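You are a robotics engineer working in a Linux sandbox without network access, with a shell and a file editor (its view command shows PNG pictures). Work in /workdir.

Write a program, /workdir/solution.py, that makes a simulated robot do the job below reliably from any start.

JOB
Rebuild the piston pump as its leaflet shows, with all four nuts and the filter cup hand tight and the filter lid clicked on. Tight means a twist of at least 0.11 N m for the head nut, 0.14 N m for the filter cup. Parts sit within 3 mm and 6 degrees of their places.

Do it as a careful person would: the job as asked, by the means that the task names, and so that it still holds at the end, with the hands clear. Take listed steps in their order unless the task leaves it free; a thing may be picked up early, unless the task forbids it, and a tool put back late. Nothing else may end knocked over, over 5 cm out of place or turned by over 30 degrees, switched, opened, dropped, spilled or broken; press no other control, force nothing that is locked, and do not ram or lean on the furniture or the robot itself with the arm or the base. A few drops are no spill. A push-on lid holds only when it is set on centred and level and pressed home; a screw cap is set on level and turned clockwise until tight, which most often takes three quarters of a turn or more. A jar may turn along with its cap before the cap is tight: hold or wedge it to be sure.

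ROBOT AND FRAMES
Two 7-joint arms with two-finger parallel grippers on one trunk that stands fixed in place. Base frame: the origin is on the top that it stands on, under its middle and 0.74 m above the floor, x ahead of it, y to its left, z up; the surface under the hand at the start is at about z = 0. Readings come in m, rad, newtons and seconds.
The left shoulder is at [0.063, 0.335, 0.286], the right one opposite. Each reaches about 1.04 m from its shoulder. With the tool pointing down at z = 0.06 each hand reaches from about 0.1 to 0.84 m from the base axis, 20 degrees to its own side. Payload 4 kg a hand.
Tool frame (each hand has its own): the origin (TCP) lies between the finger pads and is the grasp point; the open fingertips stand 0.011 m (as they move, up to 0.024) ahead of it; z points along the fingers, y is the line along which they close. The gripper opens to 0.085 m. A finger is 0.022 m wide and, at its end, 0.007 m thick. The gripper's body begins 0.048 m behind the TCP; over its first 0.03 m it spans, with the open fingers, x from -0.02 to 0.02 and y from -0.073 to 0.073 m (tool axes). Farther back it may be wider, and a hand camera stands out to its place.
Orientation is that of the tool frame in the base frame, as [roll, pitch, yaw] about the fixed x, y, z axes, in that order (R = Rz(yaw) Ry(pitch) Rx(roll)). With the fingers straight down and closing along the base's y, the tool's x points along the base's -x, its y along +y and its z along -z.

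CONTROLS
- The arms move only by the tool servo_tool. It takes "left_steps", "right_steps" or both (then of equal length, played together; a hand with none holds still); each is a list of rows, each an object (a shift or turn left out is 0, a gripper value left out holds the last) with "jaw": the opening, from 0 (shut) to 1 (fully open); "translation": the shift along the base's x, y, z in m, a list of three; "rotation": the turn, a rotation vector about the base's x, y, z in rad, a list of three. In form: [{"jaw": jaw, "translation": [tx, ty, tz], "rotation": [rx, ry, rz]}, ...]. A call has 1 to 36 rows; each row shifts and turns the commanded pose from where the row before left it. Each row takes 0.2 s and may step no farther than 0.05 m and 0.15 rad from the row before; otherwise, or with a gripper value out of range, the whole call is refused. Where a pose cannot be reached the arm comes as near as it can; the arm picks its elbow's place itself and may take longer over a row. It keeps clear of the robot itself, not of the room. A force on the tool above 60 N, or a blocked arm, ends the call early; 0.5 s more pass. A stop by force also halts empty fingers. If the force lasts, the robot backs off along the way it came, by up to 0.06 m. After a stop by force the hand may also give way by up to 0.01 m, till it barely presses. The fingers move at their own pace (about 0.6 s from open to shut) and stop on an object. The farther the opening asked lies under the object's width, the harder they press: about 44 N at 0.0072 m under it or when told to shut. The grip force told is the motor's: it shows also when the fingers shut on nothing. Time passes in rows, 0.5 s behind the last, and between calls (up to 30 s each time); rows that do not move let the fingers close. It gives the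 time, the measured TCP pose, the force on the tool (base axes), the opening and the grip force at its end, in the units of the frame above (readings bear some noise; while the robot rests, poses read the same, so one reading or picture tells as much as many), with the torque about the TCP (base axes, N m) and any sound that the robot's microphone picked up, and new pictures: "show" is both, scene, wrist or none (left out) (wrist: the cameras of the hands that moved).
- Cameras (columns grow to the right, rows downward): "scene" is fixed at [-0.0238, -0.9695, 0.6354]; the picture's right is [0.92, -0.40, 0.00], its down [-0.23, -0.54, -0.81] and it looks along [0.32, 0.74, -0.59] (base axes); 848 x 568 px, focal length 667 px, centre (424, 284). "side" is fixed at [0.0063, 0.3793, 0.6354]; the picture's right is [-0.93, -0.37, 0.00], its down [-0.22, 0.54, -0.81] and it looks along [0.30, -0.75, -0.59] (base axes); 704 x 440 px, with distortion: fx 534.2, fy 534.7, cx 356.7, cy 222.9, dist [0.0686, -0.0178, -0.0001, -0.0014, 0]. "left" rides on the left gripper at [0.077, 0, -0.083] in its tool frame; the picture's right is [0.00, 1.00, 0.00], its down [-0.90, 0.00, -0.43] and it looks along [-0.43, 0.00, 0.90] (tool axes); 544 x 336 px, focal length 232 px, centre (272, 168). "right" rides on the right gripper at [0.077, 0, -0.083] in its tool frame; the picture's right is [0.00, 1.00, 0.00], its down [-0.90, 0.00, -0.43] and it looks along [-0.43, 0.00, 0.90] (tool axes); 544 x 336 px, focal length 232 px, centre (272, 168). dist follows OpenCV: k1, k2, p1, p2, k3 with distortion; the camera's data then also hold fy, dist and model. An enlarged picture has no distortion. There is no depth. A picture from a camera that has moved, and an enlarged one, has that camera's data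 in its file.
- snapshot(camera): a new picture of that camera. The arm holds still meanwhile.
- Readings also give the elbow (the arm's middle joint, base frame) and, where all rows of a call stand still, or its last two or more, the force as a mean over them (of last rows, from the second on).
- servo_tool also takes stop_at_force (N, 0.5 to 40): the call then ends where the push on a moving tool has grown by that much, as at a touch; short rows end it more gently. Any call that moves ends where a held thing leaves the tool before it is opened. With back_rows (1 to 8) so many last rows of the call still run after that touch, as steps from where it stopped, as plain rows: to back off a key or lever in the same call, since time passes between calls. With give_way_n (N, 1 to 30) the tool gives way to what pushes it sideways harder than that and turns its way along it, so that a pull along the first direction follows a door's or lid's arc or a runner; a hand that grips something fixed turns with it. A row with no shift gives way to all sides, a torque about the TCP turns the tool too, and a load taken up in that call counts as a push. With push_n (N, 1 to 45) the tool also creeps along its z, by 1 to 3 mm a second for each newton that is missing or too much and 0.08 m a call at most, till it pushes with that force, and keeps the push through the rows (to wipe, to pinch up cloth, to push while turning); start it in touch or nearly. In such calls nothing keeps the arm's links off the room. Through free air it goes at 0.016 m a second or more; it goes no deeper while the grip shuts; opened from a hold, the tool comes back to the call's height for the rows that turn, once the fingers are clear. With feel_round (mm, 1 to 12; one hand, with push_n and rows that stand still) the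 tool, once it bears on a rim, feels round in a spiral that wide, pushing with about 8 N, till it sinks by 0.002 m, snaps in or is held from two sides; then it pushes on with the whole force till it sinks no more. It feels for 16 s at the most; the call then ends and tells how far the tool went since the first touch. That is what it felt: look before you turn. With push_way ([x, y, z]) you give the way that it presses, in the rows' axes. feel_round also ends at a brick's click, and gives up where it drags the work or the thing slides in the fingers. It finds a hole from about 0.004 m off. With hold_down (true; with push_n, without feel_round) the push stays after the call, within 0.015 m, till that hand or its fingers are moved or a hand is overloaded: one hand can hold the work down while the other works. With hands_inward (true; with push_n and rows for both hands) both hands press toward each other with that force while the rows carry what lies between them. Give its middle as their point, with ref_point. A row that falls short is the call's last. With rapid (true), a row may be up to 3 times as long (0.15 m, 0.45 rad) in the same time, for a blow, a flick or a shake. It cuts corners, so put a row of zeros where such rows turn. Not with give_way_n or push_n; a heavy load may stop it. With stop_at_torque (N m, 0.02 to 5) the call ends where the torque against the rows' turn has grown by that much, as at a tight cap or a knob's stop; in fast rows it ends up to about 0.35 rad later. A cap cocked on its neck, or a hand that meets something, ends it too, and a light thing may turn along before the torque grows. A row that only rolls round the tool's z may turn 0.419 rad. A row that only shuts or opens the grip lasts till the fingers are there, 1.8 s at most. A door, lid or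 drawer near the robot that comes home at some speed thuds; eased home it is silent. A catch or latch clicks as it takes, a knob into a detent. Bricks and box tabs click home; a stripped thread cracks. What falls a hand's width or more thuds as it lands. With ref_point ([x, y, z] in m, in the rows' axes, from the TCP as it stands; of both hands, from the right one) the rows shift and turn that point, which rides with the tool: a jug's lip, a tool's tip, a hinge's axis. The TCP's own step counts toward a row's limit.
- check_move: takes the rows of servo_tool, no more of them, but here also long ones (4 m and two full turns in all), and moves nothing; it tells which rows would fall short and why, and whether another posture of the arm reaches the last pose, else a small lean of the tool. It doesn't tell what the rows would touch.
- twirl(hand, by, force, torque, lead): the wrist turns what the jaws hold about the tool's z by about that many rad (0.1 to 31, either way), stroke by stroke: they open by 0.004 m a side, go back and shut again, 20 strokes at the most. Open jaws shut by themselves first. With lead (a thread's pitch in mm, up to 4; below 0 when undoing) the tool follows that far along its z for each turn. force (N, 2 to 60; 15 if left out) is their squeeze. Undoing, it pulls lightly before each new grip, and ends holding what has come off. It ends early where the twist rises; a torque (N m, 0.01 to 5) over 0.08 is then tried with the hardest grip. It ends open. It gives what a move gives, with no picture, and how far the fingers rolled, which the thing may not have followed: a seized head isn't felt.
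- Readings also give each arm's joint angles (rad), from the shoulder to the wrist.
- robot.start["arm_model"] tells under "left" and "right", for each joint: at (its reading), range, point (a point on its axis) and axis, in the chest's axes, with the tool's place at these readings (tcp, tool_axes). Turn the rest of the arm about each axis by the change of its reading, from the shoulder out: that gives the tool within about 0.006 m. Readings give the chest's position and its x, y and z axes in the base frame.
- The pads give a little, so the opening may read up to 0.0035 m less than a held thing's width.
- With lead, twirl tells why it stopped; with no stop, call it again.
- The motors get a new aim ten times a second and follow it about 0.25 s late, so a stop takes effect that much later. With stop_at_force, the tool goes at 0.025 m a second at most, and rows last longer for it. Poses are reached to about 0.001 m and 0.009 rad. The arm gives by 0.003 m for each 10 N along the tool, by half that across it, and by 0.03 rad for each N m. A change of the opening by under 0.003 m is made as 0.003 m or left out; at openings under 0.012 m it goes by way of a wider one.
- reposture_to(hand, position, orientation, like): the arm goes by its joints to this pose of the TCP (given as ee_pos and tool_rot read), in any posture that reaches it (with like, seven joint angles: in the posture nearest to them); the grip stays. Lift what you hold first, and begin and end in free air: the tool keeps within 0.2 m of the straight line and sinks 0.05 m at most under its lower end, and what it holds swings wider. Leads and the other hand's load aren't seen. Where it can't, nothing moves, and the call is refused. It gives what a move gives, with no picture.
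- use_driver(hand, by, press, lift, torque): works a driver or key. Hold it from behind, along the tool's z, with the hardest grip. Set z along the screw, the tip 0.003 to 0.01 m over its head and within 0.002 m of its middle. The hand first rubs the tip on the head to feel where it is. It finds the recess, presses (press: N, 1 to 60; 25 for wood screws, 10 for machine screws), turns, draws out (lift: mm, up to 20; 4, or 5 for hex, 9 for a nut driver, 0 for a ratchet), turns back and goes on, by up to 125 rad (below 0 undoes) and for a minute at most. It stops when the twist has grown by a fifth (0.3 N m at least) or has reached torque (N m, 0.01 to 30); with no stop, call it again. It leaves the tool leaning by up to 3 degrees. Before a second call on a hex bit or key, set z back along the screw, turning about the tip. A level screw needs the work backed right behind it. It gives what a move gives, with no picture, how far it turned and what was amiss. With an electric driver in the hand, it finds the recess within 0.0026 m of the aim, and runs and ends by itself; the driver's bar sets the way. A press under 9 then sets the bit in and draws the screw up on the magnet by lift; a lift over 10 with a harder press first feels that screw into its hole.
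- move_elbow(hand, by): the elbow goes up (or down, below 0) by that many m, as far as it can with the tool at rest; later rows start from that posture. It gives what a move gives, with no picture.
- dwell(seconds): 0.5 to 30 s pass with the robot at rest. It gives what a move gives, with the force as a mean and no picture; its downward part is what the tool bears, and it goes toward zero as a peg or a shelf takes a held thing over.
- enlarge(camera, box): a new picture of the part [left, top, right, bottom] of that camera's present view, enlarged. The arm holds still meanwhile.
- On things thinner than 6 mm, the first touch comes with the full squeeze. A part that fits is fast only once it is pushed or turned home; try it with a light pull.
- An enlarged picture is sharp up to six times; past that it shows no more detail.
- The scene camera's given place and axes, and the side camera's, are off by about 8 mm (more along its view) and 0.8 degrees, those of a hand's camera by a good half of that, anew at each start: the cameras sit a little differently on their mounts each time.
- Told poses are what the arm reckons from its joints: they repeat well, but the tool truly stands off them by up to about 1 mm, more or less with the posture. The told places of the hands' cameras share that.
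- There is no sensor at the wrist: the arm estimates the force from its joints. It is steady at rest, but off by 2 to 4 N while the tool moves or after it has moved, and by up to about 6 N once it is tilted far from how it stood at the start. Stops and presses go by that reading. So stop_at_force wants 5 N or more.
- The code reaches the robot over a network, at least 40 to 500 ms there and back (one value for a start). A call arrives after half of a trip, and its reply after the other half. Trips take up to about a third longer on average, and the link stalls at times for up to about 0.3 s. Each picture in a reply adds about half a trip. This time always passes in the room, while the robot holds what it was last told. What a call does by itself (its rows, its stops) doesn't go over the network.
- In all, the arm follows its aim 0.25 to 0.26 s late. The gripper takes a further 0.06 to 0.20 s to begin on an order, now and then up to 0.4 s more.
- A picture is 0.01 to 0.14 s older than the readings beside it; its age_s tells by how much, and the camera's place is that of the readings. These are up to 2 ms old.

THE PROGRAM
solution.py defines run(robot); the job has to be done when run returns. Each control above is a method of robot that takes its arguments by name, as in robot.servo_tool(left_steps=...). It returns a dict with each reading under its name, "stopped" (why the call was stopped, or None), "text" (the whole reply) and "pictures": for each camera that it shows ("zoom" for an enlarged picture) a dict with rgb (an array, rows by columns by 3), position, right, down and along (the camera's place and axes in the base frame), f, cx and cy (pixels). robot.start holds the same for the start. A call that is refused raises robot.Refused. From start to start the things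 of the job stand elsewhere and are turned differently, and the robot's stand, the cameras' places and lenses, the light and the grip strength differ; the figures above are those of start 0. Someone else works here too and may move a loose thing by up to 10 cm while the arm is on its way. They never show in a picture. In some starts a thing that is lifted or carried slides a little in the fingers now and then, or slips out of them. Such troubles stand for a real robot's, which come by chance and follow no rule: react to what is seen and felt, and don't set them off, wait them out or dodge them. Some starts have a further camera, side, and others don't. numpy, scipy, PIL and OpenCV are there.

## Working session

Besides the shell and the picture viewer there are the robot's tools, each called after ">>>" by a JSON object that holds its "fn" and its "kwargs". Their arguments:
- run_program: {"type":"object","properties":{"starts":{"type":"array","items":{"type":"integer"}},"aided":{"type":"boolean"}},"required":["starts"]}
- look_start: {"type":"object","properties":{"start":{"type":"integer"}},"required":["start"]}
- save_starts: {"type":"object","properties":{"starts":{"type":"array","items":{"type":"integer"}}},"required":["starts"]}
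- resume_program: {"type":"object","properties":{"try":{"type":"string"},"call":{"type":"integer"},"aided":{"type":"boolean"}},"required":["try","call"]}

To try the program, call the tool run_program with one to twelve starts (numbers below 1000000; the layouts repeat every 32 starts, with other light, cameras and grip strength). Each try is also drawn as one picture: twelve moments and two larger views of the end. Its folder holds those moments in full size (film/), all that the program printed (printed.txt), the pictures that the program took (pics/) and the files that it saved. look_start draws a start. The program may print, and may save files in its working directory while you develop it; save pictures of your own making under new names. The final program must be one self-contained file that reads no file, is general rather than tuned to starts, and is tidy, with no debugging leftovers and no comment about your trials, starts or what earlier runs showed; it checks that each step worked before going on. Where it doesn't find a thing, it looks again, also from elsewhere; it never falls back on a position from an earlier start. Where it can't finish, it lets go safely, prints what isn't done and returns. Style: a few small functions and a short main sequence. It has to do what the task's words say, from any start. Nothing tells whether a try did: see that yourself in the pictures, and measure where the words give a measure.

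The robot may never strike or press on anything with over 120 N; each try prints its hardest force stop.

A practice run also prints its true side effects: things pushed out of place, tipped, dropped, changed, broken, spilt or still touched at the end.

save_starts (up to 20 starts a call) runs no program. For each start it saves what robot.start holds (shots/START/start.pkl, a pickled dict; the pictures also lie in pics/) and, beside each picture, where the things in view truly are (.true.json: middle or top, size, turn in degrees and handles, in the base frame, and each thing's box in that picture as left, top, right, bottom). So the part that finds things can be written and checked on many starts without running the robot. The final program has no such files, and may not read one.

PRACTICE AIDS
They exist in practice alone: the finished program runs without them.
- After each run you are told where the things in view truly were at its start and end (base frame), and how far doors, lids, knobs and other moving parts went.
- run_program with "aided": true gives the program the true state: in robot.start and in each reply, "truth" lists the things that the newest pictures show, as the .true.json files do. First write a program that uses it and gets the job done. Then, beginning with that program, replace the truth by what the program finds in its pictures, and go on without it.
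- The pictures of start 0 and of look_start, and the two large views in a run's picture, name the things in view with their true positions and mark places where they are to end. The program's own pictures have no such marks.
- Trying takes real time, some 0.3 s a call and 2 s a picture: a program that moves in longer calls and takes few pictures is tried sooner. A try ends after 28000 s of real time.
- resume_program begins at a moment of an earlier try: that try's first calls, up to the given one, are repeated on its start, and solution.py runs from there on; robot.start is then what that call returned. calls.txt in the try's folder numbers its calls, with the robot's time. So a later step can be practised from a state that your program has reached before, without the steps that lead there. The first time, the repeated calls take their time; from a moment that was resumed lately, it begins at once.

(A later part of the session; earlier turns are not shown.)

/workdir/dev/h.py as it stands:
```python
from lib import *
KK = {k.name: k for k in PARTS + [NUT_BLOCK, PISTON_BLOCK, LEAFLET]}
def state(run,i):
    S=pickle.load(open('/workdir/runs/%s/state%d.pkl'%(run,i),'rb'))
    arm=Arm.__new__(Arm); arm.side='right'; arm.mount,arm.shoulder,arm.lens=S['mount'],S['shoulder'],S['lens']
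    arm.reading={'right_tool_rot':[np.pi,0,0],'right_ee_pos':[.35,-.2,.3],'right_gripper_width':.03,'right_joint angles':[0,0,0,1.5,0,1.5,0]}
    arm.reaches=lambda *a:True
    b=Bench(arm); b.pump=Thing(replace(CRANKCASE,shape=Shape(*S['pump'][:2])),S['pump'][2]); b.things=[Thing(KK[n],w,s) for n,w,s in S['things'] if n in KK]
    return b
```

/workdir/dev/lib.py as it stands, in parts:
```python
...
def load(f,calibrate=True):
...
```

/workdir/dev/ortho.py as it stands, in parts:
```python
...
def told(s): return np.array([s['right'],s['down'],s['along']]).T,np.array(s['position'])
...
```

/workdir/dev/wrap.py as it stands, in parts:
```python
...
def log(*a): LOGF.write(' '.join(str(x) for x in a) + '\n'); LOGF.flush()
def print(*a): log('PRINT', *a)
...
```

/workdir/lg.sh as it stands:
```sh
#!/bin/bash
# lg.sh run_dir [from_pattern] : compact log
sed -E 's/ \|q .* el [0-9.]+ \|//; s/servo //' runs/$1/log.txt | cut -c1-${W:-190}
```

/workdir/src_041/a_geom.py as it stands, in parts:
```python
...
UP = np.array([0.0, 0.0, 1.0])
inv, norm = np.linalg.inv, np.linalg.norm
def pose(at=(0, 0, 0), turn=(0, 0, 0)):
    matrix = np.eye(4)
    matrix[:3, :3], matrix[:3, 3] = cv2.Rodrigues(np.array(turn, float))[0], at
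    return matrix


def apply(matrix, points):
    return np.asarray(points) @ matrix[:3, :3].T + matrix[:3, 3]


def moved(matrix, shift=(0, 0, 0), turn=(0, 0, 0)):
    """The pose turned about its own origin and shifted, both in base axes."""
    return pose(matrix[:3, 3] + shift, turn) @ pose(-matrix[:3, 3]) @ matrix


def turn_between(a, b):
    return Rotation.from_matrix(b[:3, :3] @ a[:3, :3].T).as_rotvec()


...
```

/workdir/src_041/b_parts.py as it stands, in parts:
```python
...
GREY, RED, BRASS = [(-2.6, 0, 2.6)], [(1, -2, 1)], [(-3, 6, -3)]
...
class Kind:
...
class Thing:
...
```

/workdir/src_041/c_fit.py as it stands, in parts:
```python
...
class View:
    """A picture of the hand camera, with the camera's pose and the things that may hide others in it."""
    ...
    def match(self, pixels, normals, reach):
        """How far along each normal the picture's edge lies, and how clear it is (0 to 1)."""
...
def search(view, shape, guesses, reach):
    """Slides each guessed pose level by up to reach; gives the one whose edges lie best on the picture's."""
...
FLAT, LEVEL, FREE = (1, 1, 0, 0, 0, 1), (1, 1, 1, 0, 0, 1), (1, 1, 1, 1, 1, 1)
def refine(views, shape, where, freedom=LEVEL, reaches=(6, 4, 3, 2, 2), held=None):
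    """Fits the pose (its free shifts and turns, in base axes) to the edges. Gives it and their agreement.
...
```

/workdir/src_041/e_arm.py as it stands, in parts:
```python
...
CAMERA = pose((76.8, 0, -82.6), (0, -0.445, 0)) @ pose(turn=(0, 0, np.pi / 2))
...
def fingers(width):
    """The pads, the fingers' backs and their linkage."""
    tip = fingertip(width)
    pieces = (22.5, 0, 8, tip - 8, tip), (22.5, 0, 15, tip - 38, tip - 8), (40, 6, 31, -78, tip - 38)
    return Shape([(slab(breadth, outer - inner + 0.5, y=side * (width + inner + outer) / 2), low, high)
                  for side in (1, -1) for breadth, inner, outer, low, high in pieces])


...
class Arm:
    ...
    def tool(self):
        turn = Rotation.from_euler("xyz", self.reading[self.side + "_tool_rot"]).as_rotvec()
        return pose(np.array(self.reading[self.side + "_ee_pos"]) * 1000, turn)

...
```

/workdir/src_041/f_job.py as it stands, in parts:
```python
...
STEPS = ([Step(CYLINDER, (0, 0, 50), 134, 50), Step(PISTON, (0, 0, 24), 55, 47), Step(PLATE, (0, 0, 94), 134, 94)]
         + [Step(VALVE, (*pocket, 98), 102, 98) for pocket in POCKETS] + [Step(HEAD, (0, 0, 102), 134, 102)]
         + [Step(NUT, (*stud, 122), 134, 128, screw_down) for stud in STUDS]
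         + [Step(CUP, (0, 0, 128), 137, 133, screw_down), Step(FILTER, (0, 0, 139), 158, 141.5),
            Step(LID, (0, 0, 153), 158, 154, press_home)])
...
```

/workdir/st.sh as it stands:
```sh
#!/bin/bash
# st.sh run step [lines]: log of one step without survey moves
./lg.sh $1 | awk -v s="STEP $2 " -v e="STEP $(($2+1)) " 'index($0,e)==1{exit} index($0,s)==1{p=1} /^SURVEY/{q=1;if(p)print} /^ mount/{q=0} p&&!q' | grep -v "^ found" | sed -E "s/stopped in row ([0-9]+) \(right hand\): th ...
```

View /tmp/m.jpg

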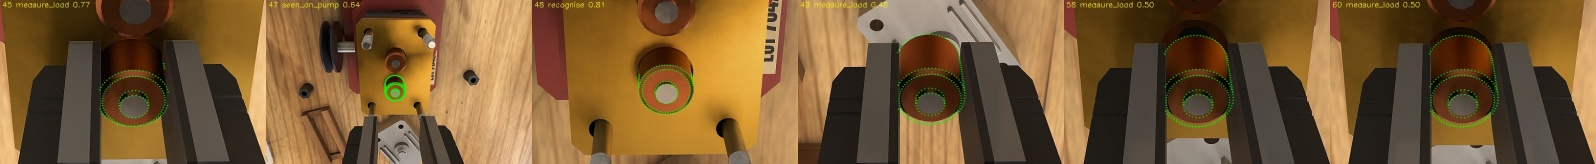

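```bash
cd /workdir/dev; cat > sl.py <<'E'
from sp import *
def loads(run):
    P=sorted(glob.glob('/workdir/runs/%s/pics/*_zoom.png'%run)); E=[int(l.split()[0]) for l in open('/workdir/runs/%s/calls.txt'%run) if 'enlarge' in l]
    out=[]; last=None
    for l in open('/workdir/runs/%s/log.txt'%run):
        if l.startswith('STEP'): i=int(l.split()[1]); b=state(run,i); pump=b.pump; taken=None
        m=re.match(r'  #(\d+) .* w ([\d.]+) ',l)
        if m: n=int(m[1]); w=float(m[2])
        if 'recognise' in l: taken=None
        m=re.match(r' fit (\d+) measure_load \[(.*?)\] yaw (\S+) tilt \[(.*?)\] score ([\d.]+) off \[(.*?)\]',l)
        if m and last!=n:
            last=n; t=np.radians([float(x) for x in m[4].split()]); sc=float(m[5])
            if norm(t)>0.5: continue
            f=P[[k for k,e in enumerate(E) if e>n][0]]
            wh=pose([float(x) for x in m[2].split()],(-t[1],t[0],0))@pose(turn=np.radians(float(m[3]))*UP)
            off=np.array([float(x) for x in m[6].split()]); first=taken is None
            if first or sc<0.58:
                j=json.load(open(f[:-3]+'json')); j['rgb']=cv2.imread(f)[...,::-1].copy()
                v=View(j,b.arm.mount); v.tool=v.told@inv(CAMERA); v.screens+=[Thing(Kind('f',fingers(w),GREY),v.tool),pump]
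                if first: taken=inv(v.tool)@moved(wh,-off); cnt=0
                cnt+=1
                if cnt<4: out.append((int(m[1]),STEPS[i].kind,v,wh,v.tool@taken,sc,first))
    return out
def old(view,shape,held):
    slid=[moved(held,-drop*UP,turn*view.tool[:3,1]) for drop in np.arange(-6,18,2) for turn in (0,-0.1,0.1,-0.22,0.22)]
    return refine([view],shape,search(view,shape,slid,2),FREE,held=held)
def new(view,shape,held,reach=1):
    return max((refine([view],shape,search(view,shape,[moved(held,-drop*UP,turn*view.tool[:3,1]) for turn in (0,-0.1,0.1,-0.22,0.22)],reach),FREE,held=held) for drop in np.arange(-6,18,1.5)),key=lambda f:f[1])
if __name__=='__main__':
  for d in sorted(glob.glob('/workdir/runs/036_*')+glob.glob('/workdir/runs/041_*')):
    run=os.path.basename(d)
    for k,kind,v,wh,held,sc,first in loads(run):
        if sc<0.58:
            r=[]
            for f in (old,new):
                t0=time.time(); w,s=f(v,kind.shape,held); r.append('%.2f %s %.2f (%.1fs)'%(s,apply(w,kind.shape.middle)-apply(held,kind.shape.middle),norm(turn_between(w,held)),time.time()-t0))
            print(run,k,kind.name,sc,*r,sep=' | ')
E
python sl.py
```

```text
036_start102 | 3 | finned cylinder | 0.46 | 0.82 [-0.01  1.25 -0.99] 0.00 (0.2s) | 0.83 [-0.02  1.26 -1.  ] 0.00 (0.2s)
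036_start102 | 6 | finned cylinder | 0.49 | 0.80 [-0.01  1.19 -0.91] 0.00 (0.2s) | 0.80 [-0.01  1.19 -0.92] 0.00 (0.3s)
036_start102 | 8 | finned cylinder | 0.49 | 0.81 [-0.01  1.2  -0.93] 0.00 (0.2s) | 0.81 [-0.01  1.2  -0.93] 0.00 (0.3s)
036_start102 | 28 | piston | 0.39 | 0.14 [ 0.08  0.18 -6.09] 0.00 (0.2s) | 0.21 [ -0.02   0.06 -19.13] 0.05 (0.2s)
036_start102 | 31 | piston | 0.49 | 0.17 [-0.06  0.21 -7.58] 0.00 (0.1s) | 0.26 [ 0.02  0.17 -0.22] 0.00 (0.2s)
036_start102 | 33 | piston | 0.46 | 0.20 [ 0.06  0.22 -7.7 ] 0.00 (0.2s) | 0.22 [  0.04   0.06 -15.68] 0.03 (0.3s)
036_start102 | 45 | valve plate | 0.57 | 0.18 [ 1.57  0.69 -0.19] 0.01 (0.2s) | 0.19 [-0.27 -0.29 -8.33] 0.01 (0.3s)
036_start102 | 47 | valve plate | 0.57 | 0.17 [  0.91  -0.81 -12.63] 0.24 (0.2s) | 0.17 [-0.43 -0.47  0.2 ] 0.18 (0.4s)
036_start102 | 48 | valve plate | 0.57 | 0.21 [-1.58 -0.68 -0.73] 0.26 (0.2s) | 0.22 [-1.43  0.61  0.26] 0.22 (0.3s)
036_start102 | 57 | disc valve | 0.57 | 0.00 [0. 0. 0.] 0.00 (0.1s) | 0.00 [0. 0. 0.] 0.00 (0.1s)
036_start102 | 81 | cylinder head | 0.26 | 0.00 [0. 0. 0.] 0.00 (0.1s) | 0.00 [0. 0. 0.] 0.00 (0.2s)
036_start102 | 83 | cylinder head | 0.24 | 0.41 [ 0.54 -0.05  0.97] 0.35 (0.2s) | 0.47 [0.52 0.   0.27] 0.38 (0.2s)
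036_start102 | 87 | cylinder head | 0.24 | 0.00 [0. 0. 0.] 0.00 (0.1s) | 0.00 [0. 0. 0.] 0.00 (0.1s)
036_start102 | 90 | cylinder head | 0.39 | 0.00 [0. 0. 0.] 0.00 (0.1s) | 0.00 [0. 0. 0.] 0.00 (0.1s)
036_start102 | 93 | cylinder head | 0.39 | 0.00 [0. 0. 0.] 0.00 (0.0s) | 0.00 [0. 0. 0.] 0.00 (0.1s)
036_start102 | 95 | cylinder head | 0.4 | 0.00 [0. 0. 0.] 0.00 (0.1s) | 0.00 [0. 0. 0.] 0.00 (0.2s)
036_start102 | 104 | head nut | 0.54 | 0.29 [ -0.87  -0.32 -19.51] 0.02 (0.2s) | 0.30 [-0.83  0.17 -3.66] 0.02 (0.2s)
036_start102 | 107 | head nut | 0.49 | 0.00 [0. 0. 0.] 0.00 (0.1s) | 0.22 [  0.21  -0.28 -15.83] 0.02 (0.2s)
036_start102 | 109 | head nut | 0.47 | 0.41 [  0.1    1.2  -13.15] 0.04 (0.2s) | 0.42 [  0.07   1.19 -15.09] 0.04 (0.3s)
036_start102 | 198 | head nut | 0.54 | 0.00 [0. 0. 0.] 0.00 (0.1s) | 0.00 [0. 0. 0.] 0.00 (0.1s)
036_start102 | 201 | head nut | 0.55 | 0.00 [0. 0. 0.] 0.00 (0.1s) | 0.00 [0. 0. 0.] 0.00 (0.2s)
036_start102 | 205 | head nut | 0.56 | 0.00 [0. 0. 0.] 0.00 (0.1s) | 0.00 [0. 0. 0.] 0.00 (0.2s)
036_start102 | 217 | filter cup | 0.32 | 0.00 [0. 0. 0.] 0.00 (0.1s) | 0.00 [0. 0. 0.] 0.00 (0.1s)
036_start102 | 219 | filter cup | 0.31 | 0.00 [0. 0. 0.] 0.00 (0.1s) | 0.00 [0. 0. 0.] 0.00 (0.1s)
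036_start102 | 223 | filter cup | 0.34 | 0.00 [0. 0. 0.] 0.00 (0.1s) | 0.00 [0. 0. 0.] 0.00 (0.1s)
036_start102 | 226 | filter cup | 0.37 | 0.00 [0. 0. 0.] 0.00 (0.1s) | 0.00 [0. 0. 0.] 0.00 (0.1s)
036_start102 | 229 | filter cup | 0.36 | 0.00 [0. 0. 0.] 0.00 (0.1s) | 0.00 [0. 0. 0.] 0.00 (0.2s)
036_start102 | 231 | filter cup | 0.39 | 0.00 [0. 0. 0.] 0.00 (0.1s) | 0.00 [0. 0. 0.] 0.00 (0.2s)
036_start102 | 240 | pleated filter | 0.38 | 0.00 [0. 0. 0.] 0.00 (0.1s) | 0.00 [0. 0. 0.] 0.00 (0.2s)
036_start102 | 243 | pleated filter | 0.42 | 0.00 [0. 0. 0.] 0.00 (0.1s) | 0.00 [0. 0. 0.] 0.00 (0.3s)
036_start102 | 245 | pleated filter | 0.4 | 0.00 [0. 0. 0.] 0.00 (0.1s) | 0.00 [0. 0. 0.] 0.00 (0.2s)
036_start102 | 256 | filter lid | 0.53 | 0.00 [0. 0. 0.] 0.00 (0.1s) | 0.00 [0. 0. 0.] 0.00 (0.2s)
036_start102 | 259 | filter lid | 0.52 | 0.00 [0. 0. 0.] 0.00 (0.1s) | 0.00 [0. 0. 0.] 0.00 (0.2s)
036_start102 | 262 | filter lid | 0.53 | 0.00 [0. 0. 0.] 0.00 (0.1s) | 0.00 [0. 0. 0.] 0.00 (0.2s)
036_start110 | 104 | head nut | 0.51 | 0.51 [-0.24 -0.16 -0.91] 0.01 (0.3s) | 0.52 [-0.39  0.08 -0.91] 0.01 (0.5s)
036_start113 | 11 | piston | 0.5 | 0.55 [-0.02 -0.4  -0.11] 0.00 (0.2s) | 0.57 [-0.05 -0.44 -0.14] 0.00 (0.4s)
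036_start113 | 14 | piston | 0.52 | 0.56 [-0.03 -0.42 -0.12] 0.00 (0.2s) | 0.57 [-0.05 -0.43 -0.12] 0.00 (0.3s)
036_start113 | 16 | piston | 0.52 | 0.56 [-0.04 -0.42 -0.12] 0.00 (0.2s) | 0.57 [-0.05 -0.42 -0.12] 0.00 (0.3s)
036_start113 | 102 | filter cup | 0.57 | 0.57 [ 0.02 -0.07 -0.03] 0.00 (0.3s) | 0.57 [ 0.02 -0.07 -0.03] 0.00 (0.5s)
036_start114 | 9 | finned cylinder | 0.51 | 0.82 [-0.02  0.5  -0.13] 0.03 (0.2s) | 0.82 [-0.02  0.5  -0.13] 0.03 (0.3s)
036_start114 | 11 | finned cylinder | 0.51 | 0.80 [-0.01  0.48 -0.13] 0.03 (0.1s) | 0.81 [-0.02  0.49 -0.14] 0.03 (0.2s)
036_start114 | 56 | cylinder head | 0.56 | 0.64 [ 0.08 -0.66 -0.21] 0.00 (0.3s) | 0.64 [ 0.09 -0.67 -0.22] 0.00 (0.5s)
036_start114 | 59 | cylinder head | 0.49 | 0.59 [ 0.1  -0.66 -0.17] 0.00 (0.3s) | 0.59 [ 0.1  -0.66 -0.17] 0.00 (0.5s)
036_start114 | 101 | filter cup | 0.5 | 0.56 [ 0.01 -0.56 -0.1 ] 0.01 (0.3s) | 0.56 [ 0.02 -0.54 -0.11] 0.00 (0.6s)
036_start114 | 104 | filter cup | 0.47 | 0.55 [ 0.05 -0.55 -0.11] 0.01 (0.3s) | 0.55 [ 0.05 -0.54 -0.1 ] 0.01 (0.6s)
036_start114 | 106 | filter cup | 0.5 | 0.55 [ 0.05 -0.52 -0.09] 0.01 (0.3s) | 0.55 [ 0.05 -0.51 -0.09] 0.01 (0.6s)
036_start115 | 42 | cylinder head | 0.57 | 0.68 [-0.02 -1.01  0.39] 0.00 (0.2s) | 0.68 [-0.02 -1.01  0.39] 0.00 (0.5s)
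036_start115 | 46 | cylinder head | 0.47 | 0.62 [-0.03 -0.98  0.41] 0.00 (0.3s) | 0.62 [-0.03 -0.98  0.41] 0.00 (0.4s)
036_start115 | 87 | head nut | 0.5 | 0.50 [-0.07 -0.03  0.13] 0.01 (0.2s) | 0.52 [-0.06 -0.06  0.18] 0.01 (0.6s)
036_start115 | 90 | head nut | 0.51 | 0.52 [-0.02 -0.06  0.14] 0.01 (0.2s) | 0.52 [-0.04 -0.05  0.13] 0.01 (0.6s)
036_start115 | 92 | head nut | 0.52 | 0.54 [-0.04 -0.06  0.16] 0.01 (0.2s) | 0.54 [-0.04 -0.06  0.16] 0.01 (0.5s)
036_start115 | 128 | filter lid | 0.56 | 0.63 [-0.04 -0.71  0.71] 0.00 (0.4s) | 0.63 [-0.04 -0.71  0.71] 0.00 (0.6s)
036_start115 | 130 | filter lid | 0.53 | 0.58 [-0.05 -0.6   0.76] 0.00 (0.4s) | 0.58 [-0.05 -0.6   0.76] 0.00 (0.6s)
036_start115 | 132 | filter lid | 0.53 | 0.58 [-0.04 -0.6   0.75] 0.00 (0.3s) | 0.58 [-0.04 -0.6   0.75] 0.00 (0.6s)
036_start116 | 56 | cylinder head | 0.54 | 0.68 [-1.02  0.    0.4 ] 0.00 (0.2s) | 0.68 [-1.02  0.    0.4 ] 0.00 (0.6s)
036_start116 | 59 | cylinder head | 0.54 | 0.67 [-0.98  0.04  0.41] 0.00 (0.2s) | 0.67 [-0.98  0.04  0.41] 0.00 (0.6s)
036_start116 | 61 | cylinder head | 0.48 | 0.60 [-0.92  0.02  0.4 ] 0.00 (0.3s) | 0.60 [-0.92  0.02  0.4 ] 0.00 (0.5s)
036_start116 | 128 | pleated filter | 0.56 | 0.61 [ 0.02 -0.48 -0.42] 0.00 (0.4s) | 0.61 [ 0.03 -0.52 -0.47] 0.00 (0.7s)
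036_start118 | 3 | finned cylinder | 0.29 | 0.72 [-0.01 -1.42 -2.52] 0.00 (0.2s) | 0.71 [-0.01 -1.41 -2.51] 0.00 (0.3s)
036_start118 | 5 | finned cylinder | 0.28 | 0.72 [-0.01 -1.43 -2.55] 0.00 (0.1s) | 0.71 [-0.01 -1.41 -2.54] 0.00 (0.3s)
036_start118 | 9 | finned cylinder | 0.15 | 0.75 [ 0.72 -1.28 -2.6 ] 0.00 (0.2s) | 0.74 [ 0.71 -1.28 -2.6 ] 0.00 (0.3s)
036_start118 | 21 | piston | 0.55 | 0.59 [ 0.13 -0.36 -0.06] 0.00 (0.2s) | 0.60 [ 0.14 -0.36 -0.1 ] 0.00 (0.3s)
036_start118 | 24 | piston | 0.56 | 0.60 [ 0.15 -0.37 -0.06] 0.00 (0.2s) | 0.60 [ 0.15 -0.37 -0.09] 0.00 (0.3s)
036_start118 | 25 | piston | 0.57 | 0.60 [ 0.15 -0.37 -0.07] 0.00 (0.2s) | 0.60 [ 0.17 -0.36 -0.09] 0.00 (0.4s)
036_start118 | 60 | cylinder head | 0.45 | 0.65 [-0.04 -1.24  0.32] 0.00 (0.3s) | 0.65 [-0.03 -1.24  0.32] 0.00 (0.6s)
036_start118 | 63 | cylinder head | 0.46 | 0.66 [-0.05 -1.24  0.3 ] 0.00 (0.2s) | 0.66 [-0.05 -1.24  0.3 ] 0.00 (0.5s)
036_start118 | 65 | cylinder head | 0.45 | 0.67 [-0.05 -1.23  0.3 ] 0.00 (0.3s) | 0.67 [-0.05 -1.23  0.3 ] 0.00 (0.5s)
036_start118 | 128 | pleated filter | 0.51 | 0.59 [-0.04  0.47 -0.43] 0.00 (0.4s) | 0.60 [-0.02  0.48 -0.43] 0.00 (0.7s)
036_start119 | 18 | piston | 0.52 | 0.54 [ 0.07 -0.15 -0.03] 0.00 (0.2s) | 0.54 [ 0.07 -0.16 -0.03] 0.00 (0.3s)
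036_start119 | 53 | cylinder head | 0.57 | 0.64 [-0.04 -0.7   0.52] 0.00 (0.3s) | 0.64 [-0.04 -0.7   0.52] 0.00 (0.5s)
036_start119 | 55 | cylinder head | 0.57 | 0.63 [-0.04 -0.69  0.53] 0.00 (0.3s) | 0.63 [-0.04 -0.69  0.53] 0.00 (0.6s)
036_start119 | 56 | cylinder head | 0.5 | 0.56 [-0.05 -0.58  0.54] 0.00 (0.3s) | 0.56 [-0.05 -0.58  0.54] 0.00 (0.6s)
036_start119 | 88 | head nut | 0.51 | 0.50 [ 0.   -0.94  1.21] 0.01 (0.2s) | 0.56 [ 0.01 -0.93  1.47] 0.00 (0.7s)
036_start119 | 91 | head nut | 0.57 | 0.53 [-0.04 -0.96  1.38] 0.00 (0.3s) | 0.59 [-0.03 -0.93  1.58] 0.00 (0.7s)
036_start119 | 103 | filter cup | 0.55 | 0.56 [-0.  -0.1  0.2] 0.00 (0.3s) | 0.56 [-0.  -0.1  0.2] 0.00 (0.7s)
036_start119 | 104 | filter cup | 0.55 | 0.57 [-0.03 -0.11  0.1 ] 0.00 (0.3s) | 0.57 [-0.03 -0.11  0.1 ] 0.00 (0.7s)
036_start119 | 110 | pleated filter | 0.49 | 0.54 [-0.37  0.44  0.02] 0.00 (0.4s) | 0.57 [-0.38  0.47  0.05] 0.01 (0.8s)
036_start119 | 112 | pleated filter | 0.5 | 0.54 [-0.24  0.51  0.03] 0.00 (0.4s) | 0.57 [-0.26  0.54  0.08] 0.01 (0.9s)
036_start119 | 115 | pleated filter | 0.46 | 0.51 [ 0.03  0.56 -0.01] 0.00 (0.5s) | 0.52 [ 0.04  0.57 -0.01] 0.00 (0.8s)
036_start119 | 118 | pleated filter | 0.56 | 0.58 [0.04 0.5  0.09] 0.01 (0.4s) | 0.62 [0.04 0.51 0.1 ] 0.01 (0.9s)
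036_start119 | 120 | pleated filter | 0.57 | 0.57 [0.05 0.48 0.12] 0.01 (0.4s) | 0.62 [0.05 0.49 0.2 ] 0.01 (0.8s)
036_start120 | 43 | cylinder head | 0.56 | 0.69 [0.06 0.69 0.43] 0.00 (0.3s) | 0.69 [0.06 0.69 0.43] 0.00 (0.5s)
036_start120 | 45 | cylinder head | 0.55 | 0.68 [0.07 0.68 0.44] 0.00 (0.3s) | 0.68 [0.07 0.68 0.44] 0.00 (0.5s)
036_start120 | 46 | cylinder head | 0.31 | 0.64 [0.09 0.41 0.5 ] 0.04 (0.3s) | 0.64 [0.09 0.41 0.51] 0.04 (0.5s)
036_start120 | 61 | head nut | 0.47 | 0.43 [-0.02 -0.77 -0.03] 0.02 (0.2s) | 0.37 [-0.03 -0.67 -0.03] 0.02 (0.5s)
036_start120 | 64 | head nut | 0.47 | 0.43 [-0.07 -0.76 -0.  ] 0.03 (0.2s) | 0.39 [-0.01 -0.68 -0.01] 0.03 (0.5s)
036_start120 | 66 | head nut | 0.47 | 0.42 [-0.03 -0.73  0.  ] 0.03 (0.3s) | 0.48 [-0.08 -0.84  0.02] 0.03 (0.5s)
036_start120 | 130 | filter lid | 0.44 | 0.71 [-0.07 -0.62  0.46] 0.02 (0.4s) | 0.72 [-0.06 -0.61  0.45] 0.02 (0.6s)
036_start121 | 12 | piston | 0.54 | 0.55 [-0.1   0.15  0.02] 0.00 (0.2s) | 0.55 [-0.1   0.15  0.02] 0.00 (0.3s)
036_start121 | 15 | piston | 0.53 | 0.54 [-0.11  0.18  0.03] 0.00 (0.2s) | 0.55 [-0.12  0.18  0.  ] 0.00 (0.3s)
036_start121 | 17 | piston | 0.52 | 0.54 [-0.1   0.13  0.03] 0.00 (0.2s) | 0.54 [-0.09  0.13  0.01] 0.00 (0.4s)
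036_start121 | 54 | cylinder head | 0.53 | 0.55 [-0.08  0.35  0.04] 0.00 (0.3s) | 0.56 [-0.09  0.34  0.04] 0.00 (0.6s)
036_start121 | 104 | filter cup | 0.53 | 0.54 [-0.07 -0.16  0.09] 0.00 (0.3s) | 0.54 [-0.07 -0.16  0.09] 0.00 (0.7s)
036_start121 | 106 | filter cup | 0.53 | 0.55 [-0.07 -0.1  -0.07] 0.01 (0.3s) | 0.55 [-0.07 -0.1  -0.07] 0.01 (0.7s)
036_start121 | 113 | pleated filter | 0.52 | 0.56 [-0.08 -0.4  -0.08] 0.00 (0.4s) | 0.58 [-0.07 -0.43 -0.07] 0.01 (0.8s)
036_start121 | 116 | pleated filter | 0.55 | 0.60 [-0.06 -0.32  0.05] 0.01 (0.4s) | 0.61 [-0.07 -0.32  0.06] 0.01 (0.8s)
036_start121 | 118 | pleated filter | 0.47 | 0.51 [-0.06 -0.28  0.05] 0.01 (0.4s) | 0.61 [-0.08 -0.31  0.06] 0.01 (0.9s)
036_start125 | 3 | finned cylinder | 0.32 | 0.78 [ 0.03 -0.53 -1.95] 0.01 (0.2s) | 0.80 [ 0.03 -0.54 -1.97] 0.01 (0.3s)
036_start125 | 6 | finned cylinder | 0.35 | 0.78 [ 0.05 -0.47 -1.91] 0.01 (0.2s) | 0.78 [ 0.05 -0.47 -1.91] 0.01 (0.3s)
036_start125 | 8 | finned cylinder | 0.31 | 0.72 [ 0.03 -0.33 -1.85] 0.01 (0.2s) | 0.72 [ 0.02 -0.35 -1.86] 0.00 (0.3s)
036_start125 | 13 | piston | 0.23 | 0.63 [ 0.03  0.51 -5.85] 0.00 (0.2s) | 0.63 [ 0.02  0.5  -5.89] 0.00 (0.4s)
036_start125 | 18 | piston | 0.54 | 0.68 [ 0.03  0.51 -5.85] 0.00 (0.2s) | 0.69 [ 0.03  0.5  -5.87] 0.00 (0.3s)
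036_start125 | 26 | valve plate | 0.49 | 0.70 [ 0.13  0.64 -9.1 ] 0.01 (0.2s) | 0.70 [ 0.13  0.64 -9.1 ] 0.01 (0.4s)
036_start85 | 3 | finned cylinder | 0.32 | 0.74 [-0.04 -2.06 -0.03] 0.00 (0.2s) | 0.73 [-0.03 -2.05 -0.02] 0.00 (0.3s)
036_start85 | 5 | finned cylinder | 0.31 | 0.74 [-0.03 -2.05 -0.04] 0.00 (0.2s) | 0.74 [-0.03 -2.05 -0.03] 0.00 (0.3s)
036_start85 | 9 | finned cylinder | 0.32 | 0.75 [ 0.99 -1.81 -0.03] 0.00 (0.2s) | 0.75 [ 0.99 -1.8  -0.02] 0.00 (0.4s)
036_start85 | 20 | piston | 0.54 | 0.59 [ 0.04 -0.4  -0.05] 0.00 (0.2s) | 0.59 [ 0.05 -0.4  -0.05] 0.00 (0.3s)
036_start85 | 23 | piston | 0.52 | 0.58 [ 0.05 -0.41 -0.04] 0.00 (0.2s) | 0.58 [ 0.05 -0.41 -0.04] 0.00 (0.3s)
036_start85 | 25 | piston | 0.43 | 0.57 [ 0.04 -0.36 -0.04] 0.00 (0.2s) | 0.56 [ 0.03 -0.36 -0.04] 0.00 (0.3s)
036_start85 | 30 | valve plate | 0.54 | 0.78 [-0.08 -1.37  0.31] 0.00 (0.2s) | 0.78 [-0.08 -1.37  0.31] 0.00 (0.4s)
036_start85 | 33 | valve plate | 0.56 | 0.77 [-0.02 -1.32  0.41] 0.00 (0.2s) | 0.77 [-0.02 -1.31  0.41] 0.00 (0.3s)
036_start85 | 35 | valve plate | 0.47 | 0.77 [-0.06 -1.34  0.38] 0.00 (0.2s) | 0.78 [-0.06 -1.34  0.38] 0.00 (0.3s)
036_start85 | 58 | cylinder head | 0.33 | 0.65 [-0.08 -1.7   0.18] 0.00 (0.2s) | 0.65 [-0.08 -1.7   0.18] 0.00 (0.5s)
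036_start85 | 61 | cylinder head | 0.32 | 0.63 [-0.06 -1.65  0.27] 0.00 (0.3s) | 0.63 [-0.06 -1.65  0.27] 0.00 (0.5s)
036_start85 | 63 | cylinder head | 0.33 | 0.62 [-0.06 -1.64  0.27] 0.00 (0.3s) | 0.62 [-0.06 -1.64  0.27] 0.00 (0.6s)
036_start85 | 109 | filter cup | 0.4 | 0.48 [-0.11 -0.92  0.08] 0.01 (0.4s) | 0.47 [-0.11 -0.86  0.08] 0.00 (0.6s)
036_start85 | 112 | filter cup | 0.39 | 0.48 [-0.05 -0.95  0.07] 0.01 (0.3s) | 0.47 [-0.07 -0.89  0.07] 0.00 (0.6s)
036_start85 | 114 | filter cup | 0.4 | 0.48 [-0.05 -0.95  0.06] 0.01 (0.3s) | 0.48 [-0.06 -0.92  0.05] 0.00 (0.7s)
036_start85 | 127 | pleated filter | 0.35 | 0.46 [-0.11 -1.35  0.14] 0.00 (0.3s) | 0.48 [-0.11 -1.37  0.16] 0.01 (0.9s)
036_start85 | 130 | pleated filter | 0.39 | 0.55 [-0.09 -1.27  0.28] 0.01 (0.4s) | 0.55 [-0.09 -1.27  0.29] 0.01 (0.7s)
036_start85 | 132 | pleated filter | 0.35 | 0.54 [-0.1  -1.28  0.26] 0.01 (0.4s) | 0.54 [-0.08 -1.26  0.28] 0.01 (0.8s)
041_start129 | 3 | finned cylinder | 0.49 | 0.79 [ 0.    0.06 -3.53] 0.00 (0.2s) | 0.79 [ 0.    0.06 -3.53] 0.00 (0.3s)
041_start129 | 86 | head nut | 0.52 | 0.52 [-0.08 -0.16  0.03] 0.00 (0.3s) | 0.53 [-0.06 -0.26  0.05] 0.01 (0.6s)
041_start129 | 89 | head nut | 0.53 | 0.53 [-0.06 -0.14  0.02] 0.00 (0.3s) | 0.53 [-0.07 -0.16  0.03] 0.00 (0.7s)
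041_start129 | 91 | head nut | 0.52 | 0.53 [-0.06 -0.15  0.02] 0.00 (0.3s) | 0.53 [-0.06 -0.16  0.03] 0.00 (0.6s)
041_start129 | 101 | filter cup | 0.54 | 0.54 [-0.   -0.54 -0.09] 0.00 (0.3s) | 0.54 [-0.01 -0.52 -0.09] 0.00 (0.6s)
041_start129 | 104 | filter cup | 0.53 | 0.51 [ 0.03 -0.41 -0.07] 0.00 (0.3s) | 0.53 [ 0.02 -0.46 -0.05] 0.00 (0.6s)
041_start129 | 106 | filter cup | 0.5 | 0.51 [ 0.02 -0.34 -0.21] 0.01 (0.3s) | 0.51 [ 0.02 -0.33 -0.21] 0.01 (0.6s)
041_start130 | 41 | disc valve | 0.57 | 0.58 [-0.05  0.65 -0.64] 0.01 (0.2s) | 0.64 [-0.04  0.49 -1.39] 0.02 (0.5s)
041_start130 | 47 | disc valve | 0.54 | 0.53 [-0.1   0.51 -0.63] 0.02 (0.2s) | 0.68 [-0.06  0.52 -1.26] 0.02 (0.5s)
041_start130 | 92 | head nut | 0.13 | 0.21 [-0.09 -0.77  0.09] 0.08 (0.2s) | 0.24 [ 0.01 -0.72  0.08] 0.07 (0.5s)
041_start130 | 94 | head nut | 0.15 | 0.20 [ 0.04 -0.71  0.09] 0.08 (0.2s) | 0.25 [ 0.   -0.79  0.1 ] 0.11 (0.6s)
041_start130 | 98 | head nut | 0.2 | 0.23 [ 0.37 -0.64  0.09] 0.06 (0.3s) | 0.24 [ 0.39 -0.64  0.09] 0.06 (0.6s)
041_start133 | 63 | head nut | 0.47 | 0.61 [-0.25 -0.54 -4.91] 0.04 (0.2s) | 0.62 [-0.26 -0.53 -4.93] 0.04 (0.5s)
041_start133 | 67 | head nut | 0.57 | 0.65 [-0.26 -0.59 -5.07] 0.05 (0.3s) | 0.65 [-0.29 -0.61 -4.97] 0.05 (0.6s)
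041_start133 | 68 | head nut | 0.55 | 0.62 [-0.17 -0.57 -5.16] 0.04 (0.3s) | 0.64 [-0.32 -0.61 -4.89] 0.05 (0.6s)
041_start133 | 158 | pleated filter | 0.54 | 0.58 [-0.13  0.66  0.02] 0.01 (0.4s) | 0.57 [-0.13  0.66  0.  ] 0.01 (0.9s)
041_start134 | 3 | finned cylinder | 0.25 | 0.88 [ 0.04 -0.01 -5.21] 0.03 (0.2s) | 0.88 [ 0.04 -0.01 -5.21] 0.03 (0.3s)
041_start134 | 12 | piston | 0.51 | 0.63 [ 0.18 -0.61 -2.19] 0.00 (0.2s) | 0.69 [ 0.19 -0.51 -2.43] 0.00 (0.3s)
041_start134 | 53 | head nut | 0.55 | 0.54 [-0.1   0.86 -0.92] 0.01 (0.2s) | 0.61 [-0.04  0.83 -1.19] 0.01 (0.5s)
041_start135 | 114 | pleated filter | 0.55 | 0.59 [-0.02 -0.38 -0.23] 0.01 (0.4s) | 0.59 [-0.02 -0.37 -0.23] 0.01 (0.8s)
041_start135 | 120 | pleated filter | 0.56 | 0.62 [-0.03 -0.3  -0.17] 0.01 (0.4s) | 0.63 [-0.03 -0.31 -0.16] 0.01 (0.8s)
041_start136 | 101 | filter cup | 0.57 | 0.58 [ 0.09  0.11 -0.18] 0.00 (0.3s) | 0.58 [ 0.09  0.11 -0.18] 0.00 (0.6s)
041_start136 | 109 | pleated filter | 0.55 | 0.60 [ 0.01 -0.17 -0.11] 0.01 (0.3s) | 0.65 [ 0.   -0.19 -0.11] 0.01 (0.8s)
041_start142 | 26 | piston | 0.56 | 0.56 [-0.05  0.13 -0.01] 0.00 (0.2s) | 0.56 [-0.09  0.12 -0.02] 0.00 (0.4s)
041_start142 | 108 | head nut | 0.54 | 0.55 [ 0.05 -0.01  0.1 ] 0.01 (0.3s) | 0.56 [ 0.09 -0.08  0.1 ] 0.01 (0.6s)
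041_start149 | 11 | piston | 0.56 | 0.56 [ 0.09 -0.28  0.24] 0.00 (0.2s) | 0.57 [ 0.09 -0.28  0.25] 0.00 (0.3s)
041_start149 | 17 | piston | 0.55 | 0.56 [ 0.09 -0.27  0.2 ] 0.00 (0.2s) | 0.55 [ 0.09 -0.27  0.19] 0.00 (0.4s)
041_start149 | 108 | head nut | 0.54 | 0.54 [ 0.11 -0.23  0.18] 0.00 (0.3s) | 0.58 [ 0.13 -0.43  0.32] 0.02 (0.7s)
041_start149 | 134 | pleated filter | 0.5 | 0.57 [0.1  0.12 0.47] 0.01 (0.4s) | 0.62 [0.09 0.1  0.48] 0.01 (0.8s)
041_start149 | 137 | pleated filter | 0.55 | 0.34 [0.05 0.03 0.12] 0.02 (0.4s) | 0.62 [ 0.08 -0.2   0.25] 0.01 (0.8s)
041_start155 | 49 | disc valve | 0.48 | 0.51 [ 0.15 -0.23 -0.22] 0.01 (0.2s) | 0.61 [-0.03 -0.5  -0.84] 0.05 (0.5s)
041_start155 | 52 | disc valve | 0.5 | 0.50 [ 0.17 -0.2  -0.2 ] 0.01 (0.3s) | 0.61 [ 0.08 -0.55 -0.79] 0.05 (0.5s)
041_start155 | 54 | disc valve | 0.5 | 0.50 [ 0.16 -0.21 -0.2 ] 0.01 (0.3s) | 0.60 [ 0.02 -0.52 -0.76] 0.04 (0.6s)
041_start155 | 149 | head nut | 0.48 | 0.47 [-0.14 -0.05  0.  ] 0.01 (0.3s) | 0.49 [-0.13 -0.02  0.01] 0.01 (0.5s)
041_start155 | 152 | head nut | 0.48 | 0.48 [-0.05 -0.04  0.02] 0.00 (0.3s) | 0.49 [-0.11 -0.03  0.01] 0.00 (0.5s)
041_start155 | 154 | head nut | 0.54 | 0.54 [-0.05 -0.07  0.02] 0.01 (0.3s) | 0.55 [-0.1  -0.07  0.02] 0.00 (0.5s)
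041_start157 | 13 | piston | 0.44 | 0.56 [-0.07  0.35 -3.4 ] 0.00 (0.2s) | 0.57 [-0.02  0.32 -3.48] 0.00 (0.3s)
041_start157 | 43 | disc valve | 0.56 | 0.62 [-0.06  0.36 -1.81] 0.01 (0.2s) | 0.64 [-0.06  0.34 -1.9 ] 0.01 (0.6s)
041_start157 | 55 | cylinder head | 0.2 | 0.74 [ 0.08 -0.22 -6.5 ] 0.01 (0.3s) | 0.74 [ 0.08 -0.21 -6.51] 0.01 (0.5s)
041_start157 | 67 | head nut | 0.47 | 0.47 [ 0.01  0.37 -0.69] 0.00 (0.3s) | 0.57 [ 0.03  0.4  -0.88] 0.02 (0.6s)
041_start157 | 70 | head nut | 0.51 | 0.49 [ 0.05  0.39 -0.72] 0.01 (0.2s) | 0.53 [ 0.02  0.41 -0.79] 0.01 (0.5s)
041_start157 | 87 | head nut | 0.47 | 0.45 [-0.03  0.45 -0.92] 0.01 (0.3s) | 0.48 [-0.01  0.42 -1.05] 0.00 (0.6s)
041_start157 | 90 | head nut | 0.54 | 0.51 [-0.03  0.45 -0.91] 0.01 (0.3s) | 0.55 [-0.04  0.44 -1.08] 0.00 (0.6s)
041_start157 | 92 | head nut | 0.55 | 0.53 [-0.03  0.46 -0.92] 0.01 (0.3s) | 0.55 [-0.03  0.44 -1.04] 0.00 (0.6s)
041_start157 | 100 | head nut | 0.43 | 0.44 [0.05 0.44 0.34] 0.00 (0.3s) | 0.47 [0.05 0.53 0.4 ] 0.01 (0.7s)
041_start157 | 103 | head nut | 0.49 | 0.49 [0.06 0.48 0.36] 0.00 (0.3s) | 0.50 [0.05 0.54 0.41] 0.01 (0.6s)
041_start157 | 105 | head nut | 0.49 | 0.49 [0.07 0.31 0.23] 0.00 (0.3s) | 0.50 [0.05 0.33 0.25] 0.01 (0.6s)
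041_start157 | 112 | filter cup | 0.54 | 0.55 [-0.04 -0.26 -0.54] 0.01 (0.3s) | 0.55 [-0.04 -0.22 -0.55] 0.00 (0.5s)
041_start157 | 115 | filter cup | 0.57 | 0.56 [-0.02 -0.23 -0.56] 0.01 (0.2s) | 0.57 [-0.02 -0.21 -0.59] 0.00 (0.4s)
041_start157 | 116 | filter cup | 0.56 | 0.56 [-0.02 -0.23 -0.57] 0.01 (0.2s) | 0.56 [-0.03 -0.21 -0.59] 0.00 (0.5s)
041_start157 | 124 | pleated filter | 0.49 | 0.53 [ 0.01 -0.61 -0.25] 0.01 (0.4s) | 0.54 [ 0.01 -0.58 -0.3 ] 0.01 (0.7s)
041_start157 | 127 | pleated filter | 0.5 | 0.60 [ 0.01 -0.54 -0.17] 0.01 (0.4s) | 0.59 [ 0.01 -0.53 -0.17] 0.01 (0.8s)
041_start157 | 129 | pleated filter | 0.5 | 0.53 [-0.   -0.47 -0.18] 0.01 (0.4s) | 0.59 [-0.01 -0.55 -0.18] 0.01 (0.9s)
```

```bash
cd /workdir; W=130 ./st.sh 041_start133 6 200 | grep -v "measure_load" | cut -c1-110 | head -48;  W=140 ./st.sh 041_start130 9 30
```

```text
STEP 6 head nut call 252 real 593
 #254 408.1 9 [ 314.7 -540.2 170.7] F [1.1, 0.7, 2.8] Mz 0.08 w 24.4 0.1
 #255 412.1 2 sf14 [ 314.6 -538.6 90.1] F [0.7, -0.3, 2.1] Mz 0.23 w 24.4 0.0
 fit hover head nut [ 314.21 -539.19 -0.2 ] yaw -9.5 tilt [0. 0.] moved [-0.52 -0.06 -0. ] score 0.72 SIDE 0 [
 fit 62 recognise [ 313.63 -540.01 1.92] yaw -9.1 tilt [0. 0.] score 0.77 
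 #258 416.5 2 sf12 [ 315.1 -537.3 54.5] F [-0.5, -0.5, 2.5] Mz 0.23 w 24.4 0.0
 #259 418.4 6 sf8 [ 314.6 -536.7 29.8] F [-0.1, -0.1, 2.2] Mz 0.04 w 24.4 0.0
 #260 419.8 2 [ 314.5 -537.9 29.4] F [-0.4, 0.8, 1.9] Mz -0.06 w 12.8 20.9
 #262 421.5 3 [ 315.1 -537.6 70. ] F [0.1, 1.7, -0.1] Mz 0.05 w 13.2 20.6
 #264 425.7 12 [ 347.9 -185.1 182.8] F [0.6, -0.6, 1.8] Mz 0.16 w 13.2 20.4
 fit 65 measure_pump [ 330.06 -205.31 0. ] yaw -89.6 tilt [0. 0.] score 0.58 
 #267 428.7 2 [ 349.3 -231.3 187.4] F [-0.5, 2.4, 0.0] Mz 0.05 w 13.2 21.3
 #268 430.0 1 sf10 [ 349.2 -231.5 172.4] F [-1.2, 0.9, 0.8] Mz -0.05 w 13.2 20.9
 #270 431.4 1 [ 349.2 -231.5 172.8] F [-0.8, 0.9, 0.7] Mz 0.06 w 13.2 20.8
 #272 432.8 1 [ 349.3 -232.6 173. ] F [-0.7, 1.5, 0.1] Mz 0.0 w 13.2 21.7
 #274 435.4 9 sf7 [ 349.5 -232.4 171.1] F [-1.1, 1.4, 1.2] Mz 0.0 w 13.2 20.5 stopped in row 7 (right hand): t
 #276 436.7 1 [ 349.4 -232.4 176.4] F [-0.5, 0.4, -0.6] Mz -0.12 w 13.2 21.1
 #278 438.1 1 [ 349.3 -232.4 176.1] F [-0.3, 0.5, -0.7] Mz -0.15 w 13.2 20.7
 #280 441.2 9 sf7 [ 349.5 -232.5 171. ] F [-0.3, 0.6, 2.3] Mz 0.13 w 13.2 21.1 stopped in row 9 (right hand): 
 #282 442.6 1 [ 349.4 -232.4 175.6] F [-0.1, 0.9, 0.4] Mz 0.12 w 13.2 20.3
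 #284 444.1 1 [ 349.4 -231.3 175.7] F [-0.4, 0.5, 0.7] Mz 0.08 w 13.2 20.9
 #286 447.3 9 sf7 [ 349.1 -231.8 171.2] F [-0.7, 0.2, 2.4] Mz 0.04 w 13.2 20.8 stopped in row 9 (right hand): 
 #288 448.7 1 [ 349.3 -231.9 176.2] F [0.3, 0.0, -0.5] Mz -0.03 w 13.2 20.6
 #290 451.9 9 sf7 [ 349.3 -231.7 171.2] F [0.0, -0.7, 2.9] Mz 0.16 w 13.2 20.9 stopped in row 9 (right hand): 
 #292 453.5 1 [ 349.3 -232. 176.5] F [-0.4, -0.1, -0.8] Mz 0.16 w 13.2 20.3
 #294 455.1 1 [ 349.1 -231.9 176.1] F [0.0, -0.3, 0.1] Mz 0.08 w 13.2 20.8
 #296 458.2 9 sf7 [ 349.3 -232.5 171. ] F [0.8, 0.3, 2.1] Mz 0.05 w 13.2 20.9 stopped in row 9 (right hand): t
 #298 459.6 1 [ 349. -232.5 176.1] F [0.5, 0.8, -1.1] Mz 0.02 w 13.2 20.6
PRINT Trouble: the head nut does not go into its place.
 #301 462.4 3 [ 348.1 -184.4 188.8] F [1.2, -0.8, 1.0] Mz -0.05 w 13.2 20.2
 fit 89 measure_pump [ 330.03 -205.15 0. ] yaw -89.7 tilt [0. 0.] score 0.55 
 #304 464.6 2 [ 349. -232.2 187.9] F [-0.1, 2.5, -0.6] Mz 0.12 w 13.2 20.6
 #305 465.9 1 sf10 [ 349.3 -232.3 173.5] F [-0.1, 0.4, 3.2] Mz 0.26 w 13.2 20.8
 #307 468.6 9 sf7 [ 349.3 -232.3 171.2] F [0.4, 0.3, 4.0] Mz -0.06 w 13.2 20.9 stopped in row 8 (right hand): 
 #309 469.9 1 [ 349.4 -232.3 176.7] F [0.8, 0.0, 0.1] Mz 0.1 w 13.2 21.0
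 #311 473.0 9 sf7 [ 349.3 -232.2 171.3] F [0.2, -0.1, 3.1] Mz -0.02 w 13.2 21.0 stopped in row 9 (right hand):
 #313 474.4 1 [ 349.4 -232.5 176.4] F [0.5, -0.1, -0.8] Mz -0.09 w 13.2 20.8
 #315 477.4 9 sf7 [ 349.5 -232.2 171.3] F [0.1, 0.0, 2.6] Mz 0.02 w 13.2 20.5 stopped in row 9 (right hand): t
 #317 478.8 1 [ 349.6 -232.6 176.8] F [-0.3, 0.3, -0.3] Mz 0.12 w 13.2 21.1
 #319 480.2 1 [ 348.4 -232.3 176.5] F [0.1, 0.7, 0.2] Mz 0.26 w 13.2 20.4
 #321 481.6 1 [ 349.7 -232.4 177.6] F [-0.3, 0.9, 0.6] Mz 0.15 w 13.2 20.6
 #323 484.8 9 sf7 [ 349.7 -232.4 171.3] F [-0.2, 0.1, 3.9] Mz -0.05 w 13.2 20.9 stopped in row 9 (right hand):
 #325 486.2 1 [ 349.5 -232.4 176.7] F [0.2, 0.8, 0.7] Mz 0.0 w 13.2 20.5
 #327 487.6 1 [ 349.4 -232.4 176.3] F [0.2, 0.9, 0.5] Mz -0.01 w 13.2 20.8
 #329 489.0 1 [ 348.5 -232.3 176.5] F [0.6, 0.6, 0.7] Mz 0.04 w 13.2 20.3
 #331 490.4 1 [ 348.6 -232.4 176.5] F [0.5, 0.6, 0.6] Mz 0.04 w 13.2 21.0
 #333 491.8 1 [ 349.3 -232.4 177.5] F [-0.2, 0.9, 0.2] Mz 0.03 w 13.2 20.5
 #334 494.7 9 sf7 [ 349.5 -231.6 171.2] F [-0.4, 0.7, 2.5] Mz -0.08 w 13.2 20.8 stopped in row 9 (right hand):
STEP 9 head nut call 444 real 1157
 #446 784.4 18 [ 152.1 -415. 179.5] F [-0.9, -2.2, 1.3] Mz -0.2 w 24.8 0.0
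 #447 785.5 2 [ 151.7 -414.7 230.1] F [-0.6, -1.1, -0.3] Mz -0.11 w 24.8 0.1
 #448 789.0 repos 0 {'hand': 'right', 'position': [0.1517, -0.4147, 0.2301], 'orientation': [-3.14, -0.452, 1.747], 'like': [np.float64(-1.
 #449 790.0 2 [ 151.4 -415.1 179.2] F [-0.1, 1.4, 1.9] Mz 0.09 w 24.8 0.1
 #450 794.0 2 sf14 [ 152.3 -415.1 92. ] F [0.0, 0.9, 2.0] Mz -0.04 w 24.8 0.1
 fit hover head nut [ 150.59 -410.33 -0.2 ] yaw 32.7 tilt [0. 0.] moved [-0.38 -0.38 -0. ] score 0.77 SIDE 0 ['0.77', '0.21', '0.37']
 fit 91 recognise [ 150.52 -410.1 1.6 ] yaw 33.1 tilt [0. 0.] score 0.82 
 #453 797.7 2 sf12 [ 151.1 -416.6 57.5] F [0.4, -0.4, 1.6] Mz -0.2 w 24.8 0.0
 #454 799.4 6 sf8 [ 151.5 -417. 32.3] F [-0.1, 0.8, 4.0] Mz -0.08 w 24.8 0.0
 #455 800.6 2 [ 151.5 -416.9 32.4] F [-0.1, 0.6, 4.2] Mz -0.08 w 12.8 28.8
 #457 801.9 3 [ 151.3 -416.5 72.9] F [-0.9, -0.5, -1.4] Mz -0.3 w 12.8 28.8
 #459 805.9 16 [ 347.7 -132.9 190.4] F [0.4, -0.9, 0.7] Mz -0.2 w 12.8 28.8
 fit 92 measure_load [ 346.74 -126.71 158.02] yaw -90.0 tilt [ 0.05 -3.46] score 0.13 off [-0.12 -0.89 0.12]
 fit 93 measure_load [ 346.76 -126.28 158. ] yaw -89.8 tilt [ 0.33 -4.88] score 0.17 off [-0.06 -0.66 0.08]
PRINT Trouble: the head nut was not recognised in the fingers.
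 #462 807.3 1 [ 347.7 -133.7 190.4] F [0.7, -0.8, 0.8] Mz -0.17 w 12.8 28.9
 fit 94 measure_load [ 346.72 -127.28 158.12] yaw -89.7 tilt [ 0.24 -2.85] score 0.15 off [-0.07 -0.88 0.11]
 fit 95 measure_load [ 346.68 -126.87 158.12] yaw -89.8 tilt [ 0.48 -4.75] score 0.16 off [-0.07 -0.74 0.09]
PRINT Trouble: the head nut was not recognised in the fingers.
 fit 96 measure_load [ 346.7 -127.28 158.12] yaw -89.8 tilt [ 0.23 -2.87] score 0.15 off [-0.08 -0.89 0.11]
 fit 97 measure_load [ 346.67 -126.89 158.12] yaw -89.7 tilt [ 0.42 -4.52] score 0.15 off [-0.08 -0.72 0.09]
 #466 811.7 8 [253. 68. 191.] F [1.3, -1.2, 1.3] Mz 0.12 w 12.8 28.9
 #467 817.6 3 sf14 [252.2 67.2 57.4] F [0.8, 0.6, 1.6] Mz -0.07 w 12.8 28.7
 fit 98 measure_load [247.67 72.67 25.05] yaw -60.1 tilt [ 2.68 -4.95] score 0.20 off [ 0.46 -0.93 0.12]
 fit 99 measure_load [247.68 72.8 25.05] yaw -60.1 tilt [ 2.67 -5.5 ] score 0.22 off [ 0.47 -0.87 0.11]
 #469 821.6 15 sf9 [252.8 68.2 36.4] F [-0.3, -0.7, 3.1] Mz 0.02 w 12.8 28.7 STOP15 force
 #470 822.8 2 [252.8 68.2 36.4] F [-0.5, -0.5, 2.3] Mz 0.02 w 22.1 0.0
 #471 824.7 7 [252.6 67.7 96.2] F [1.0, -1.4, 0.5] Mz 0.11 w 22.1 0.0
SURVEY
```

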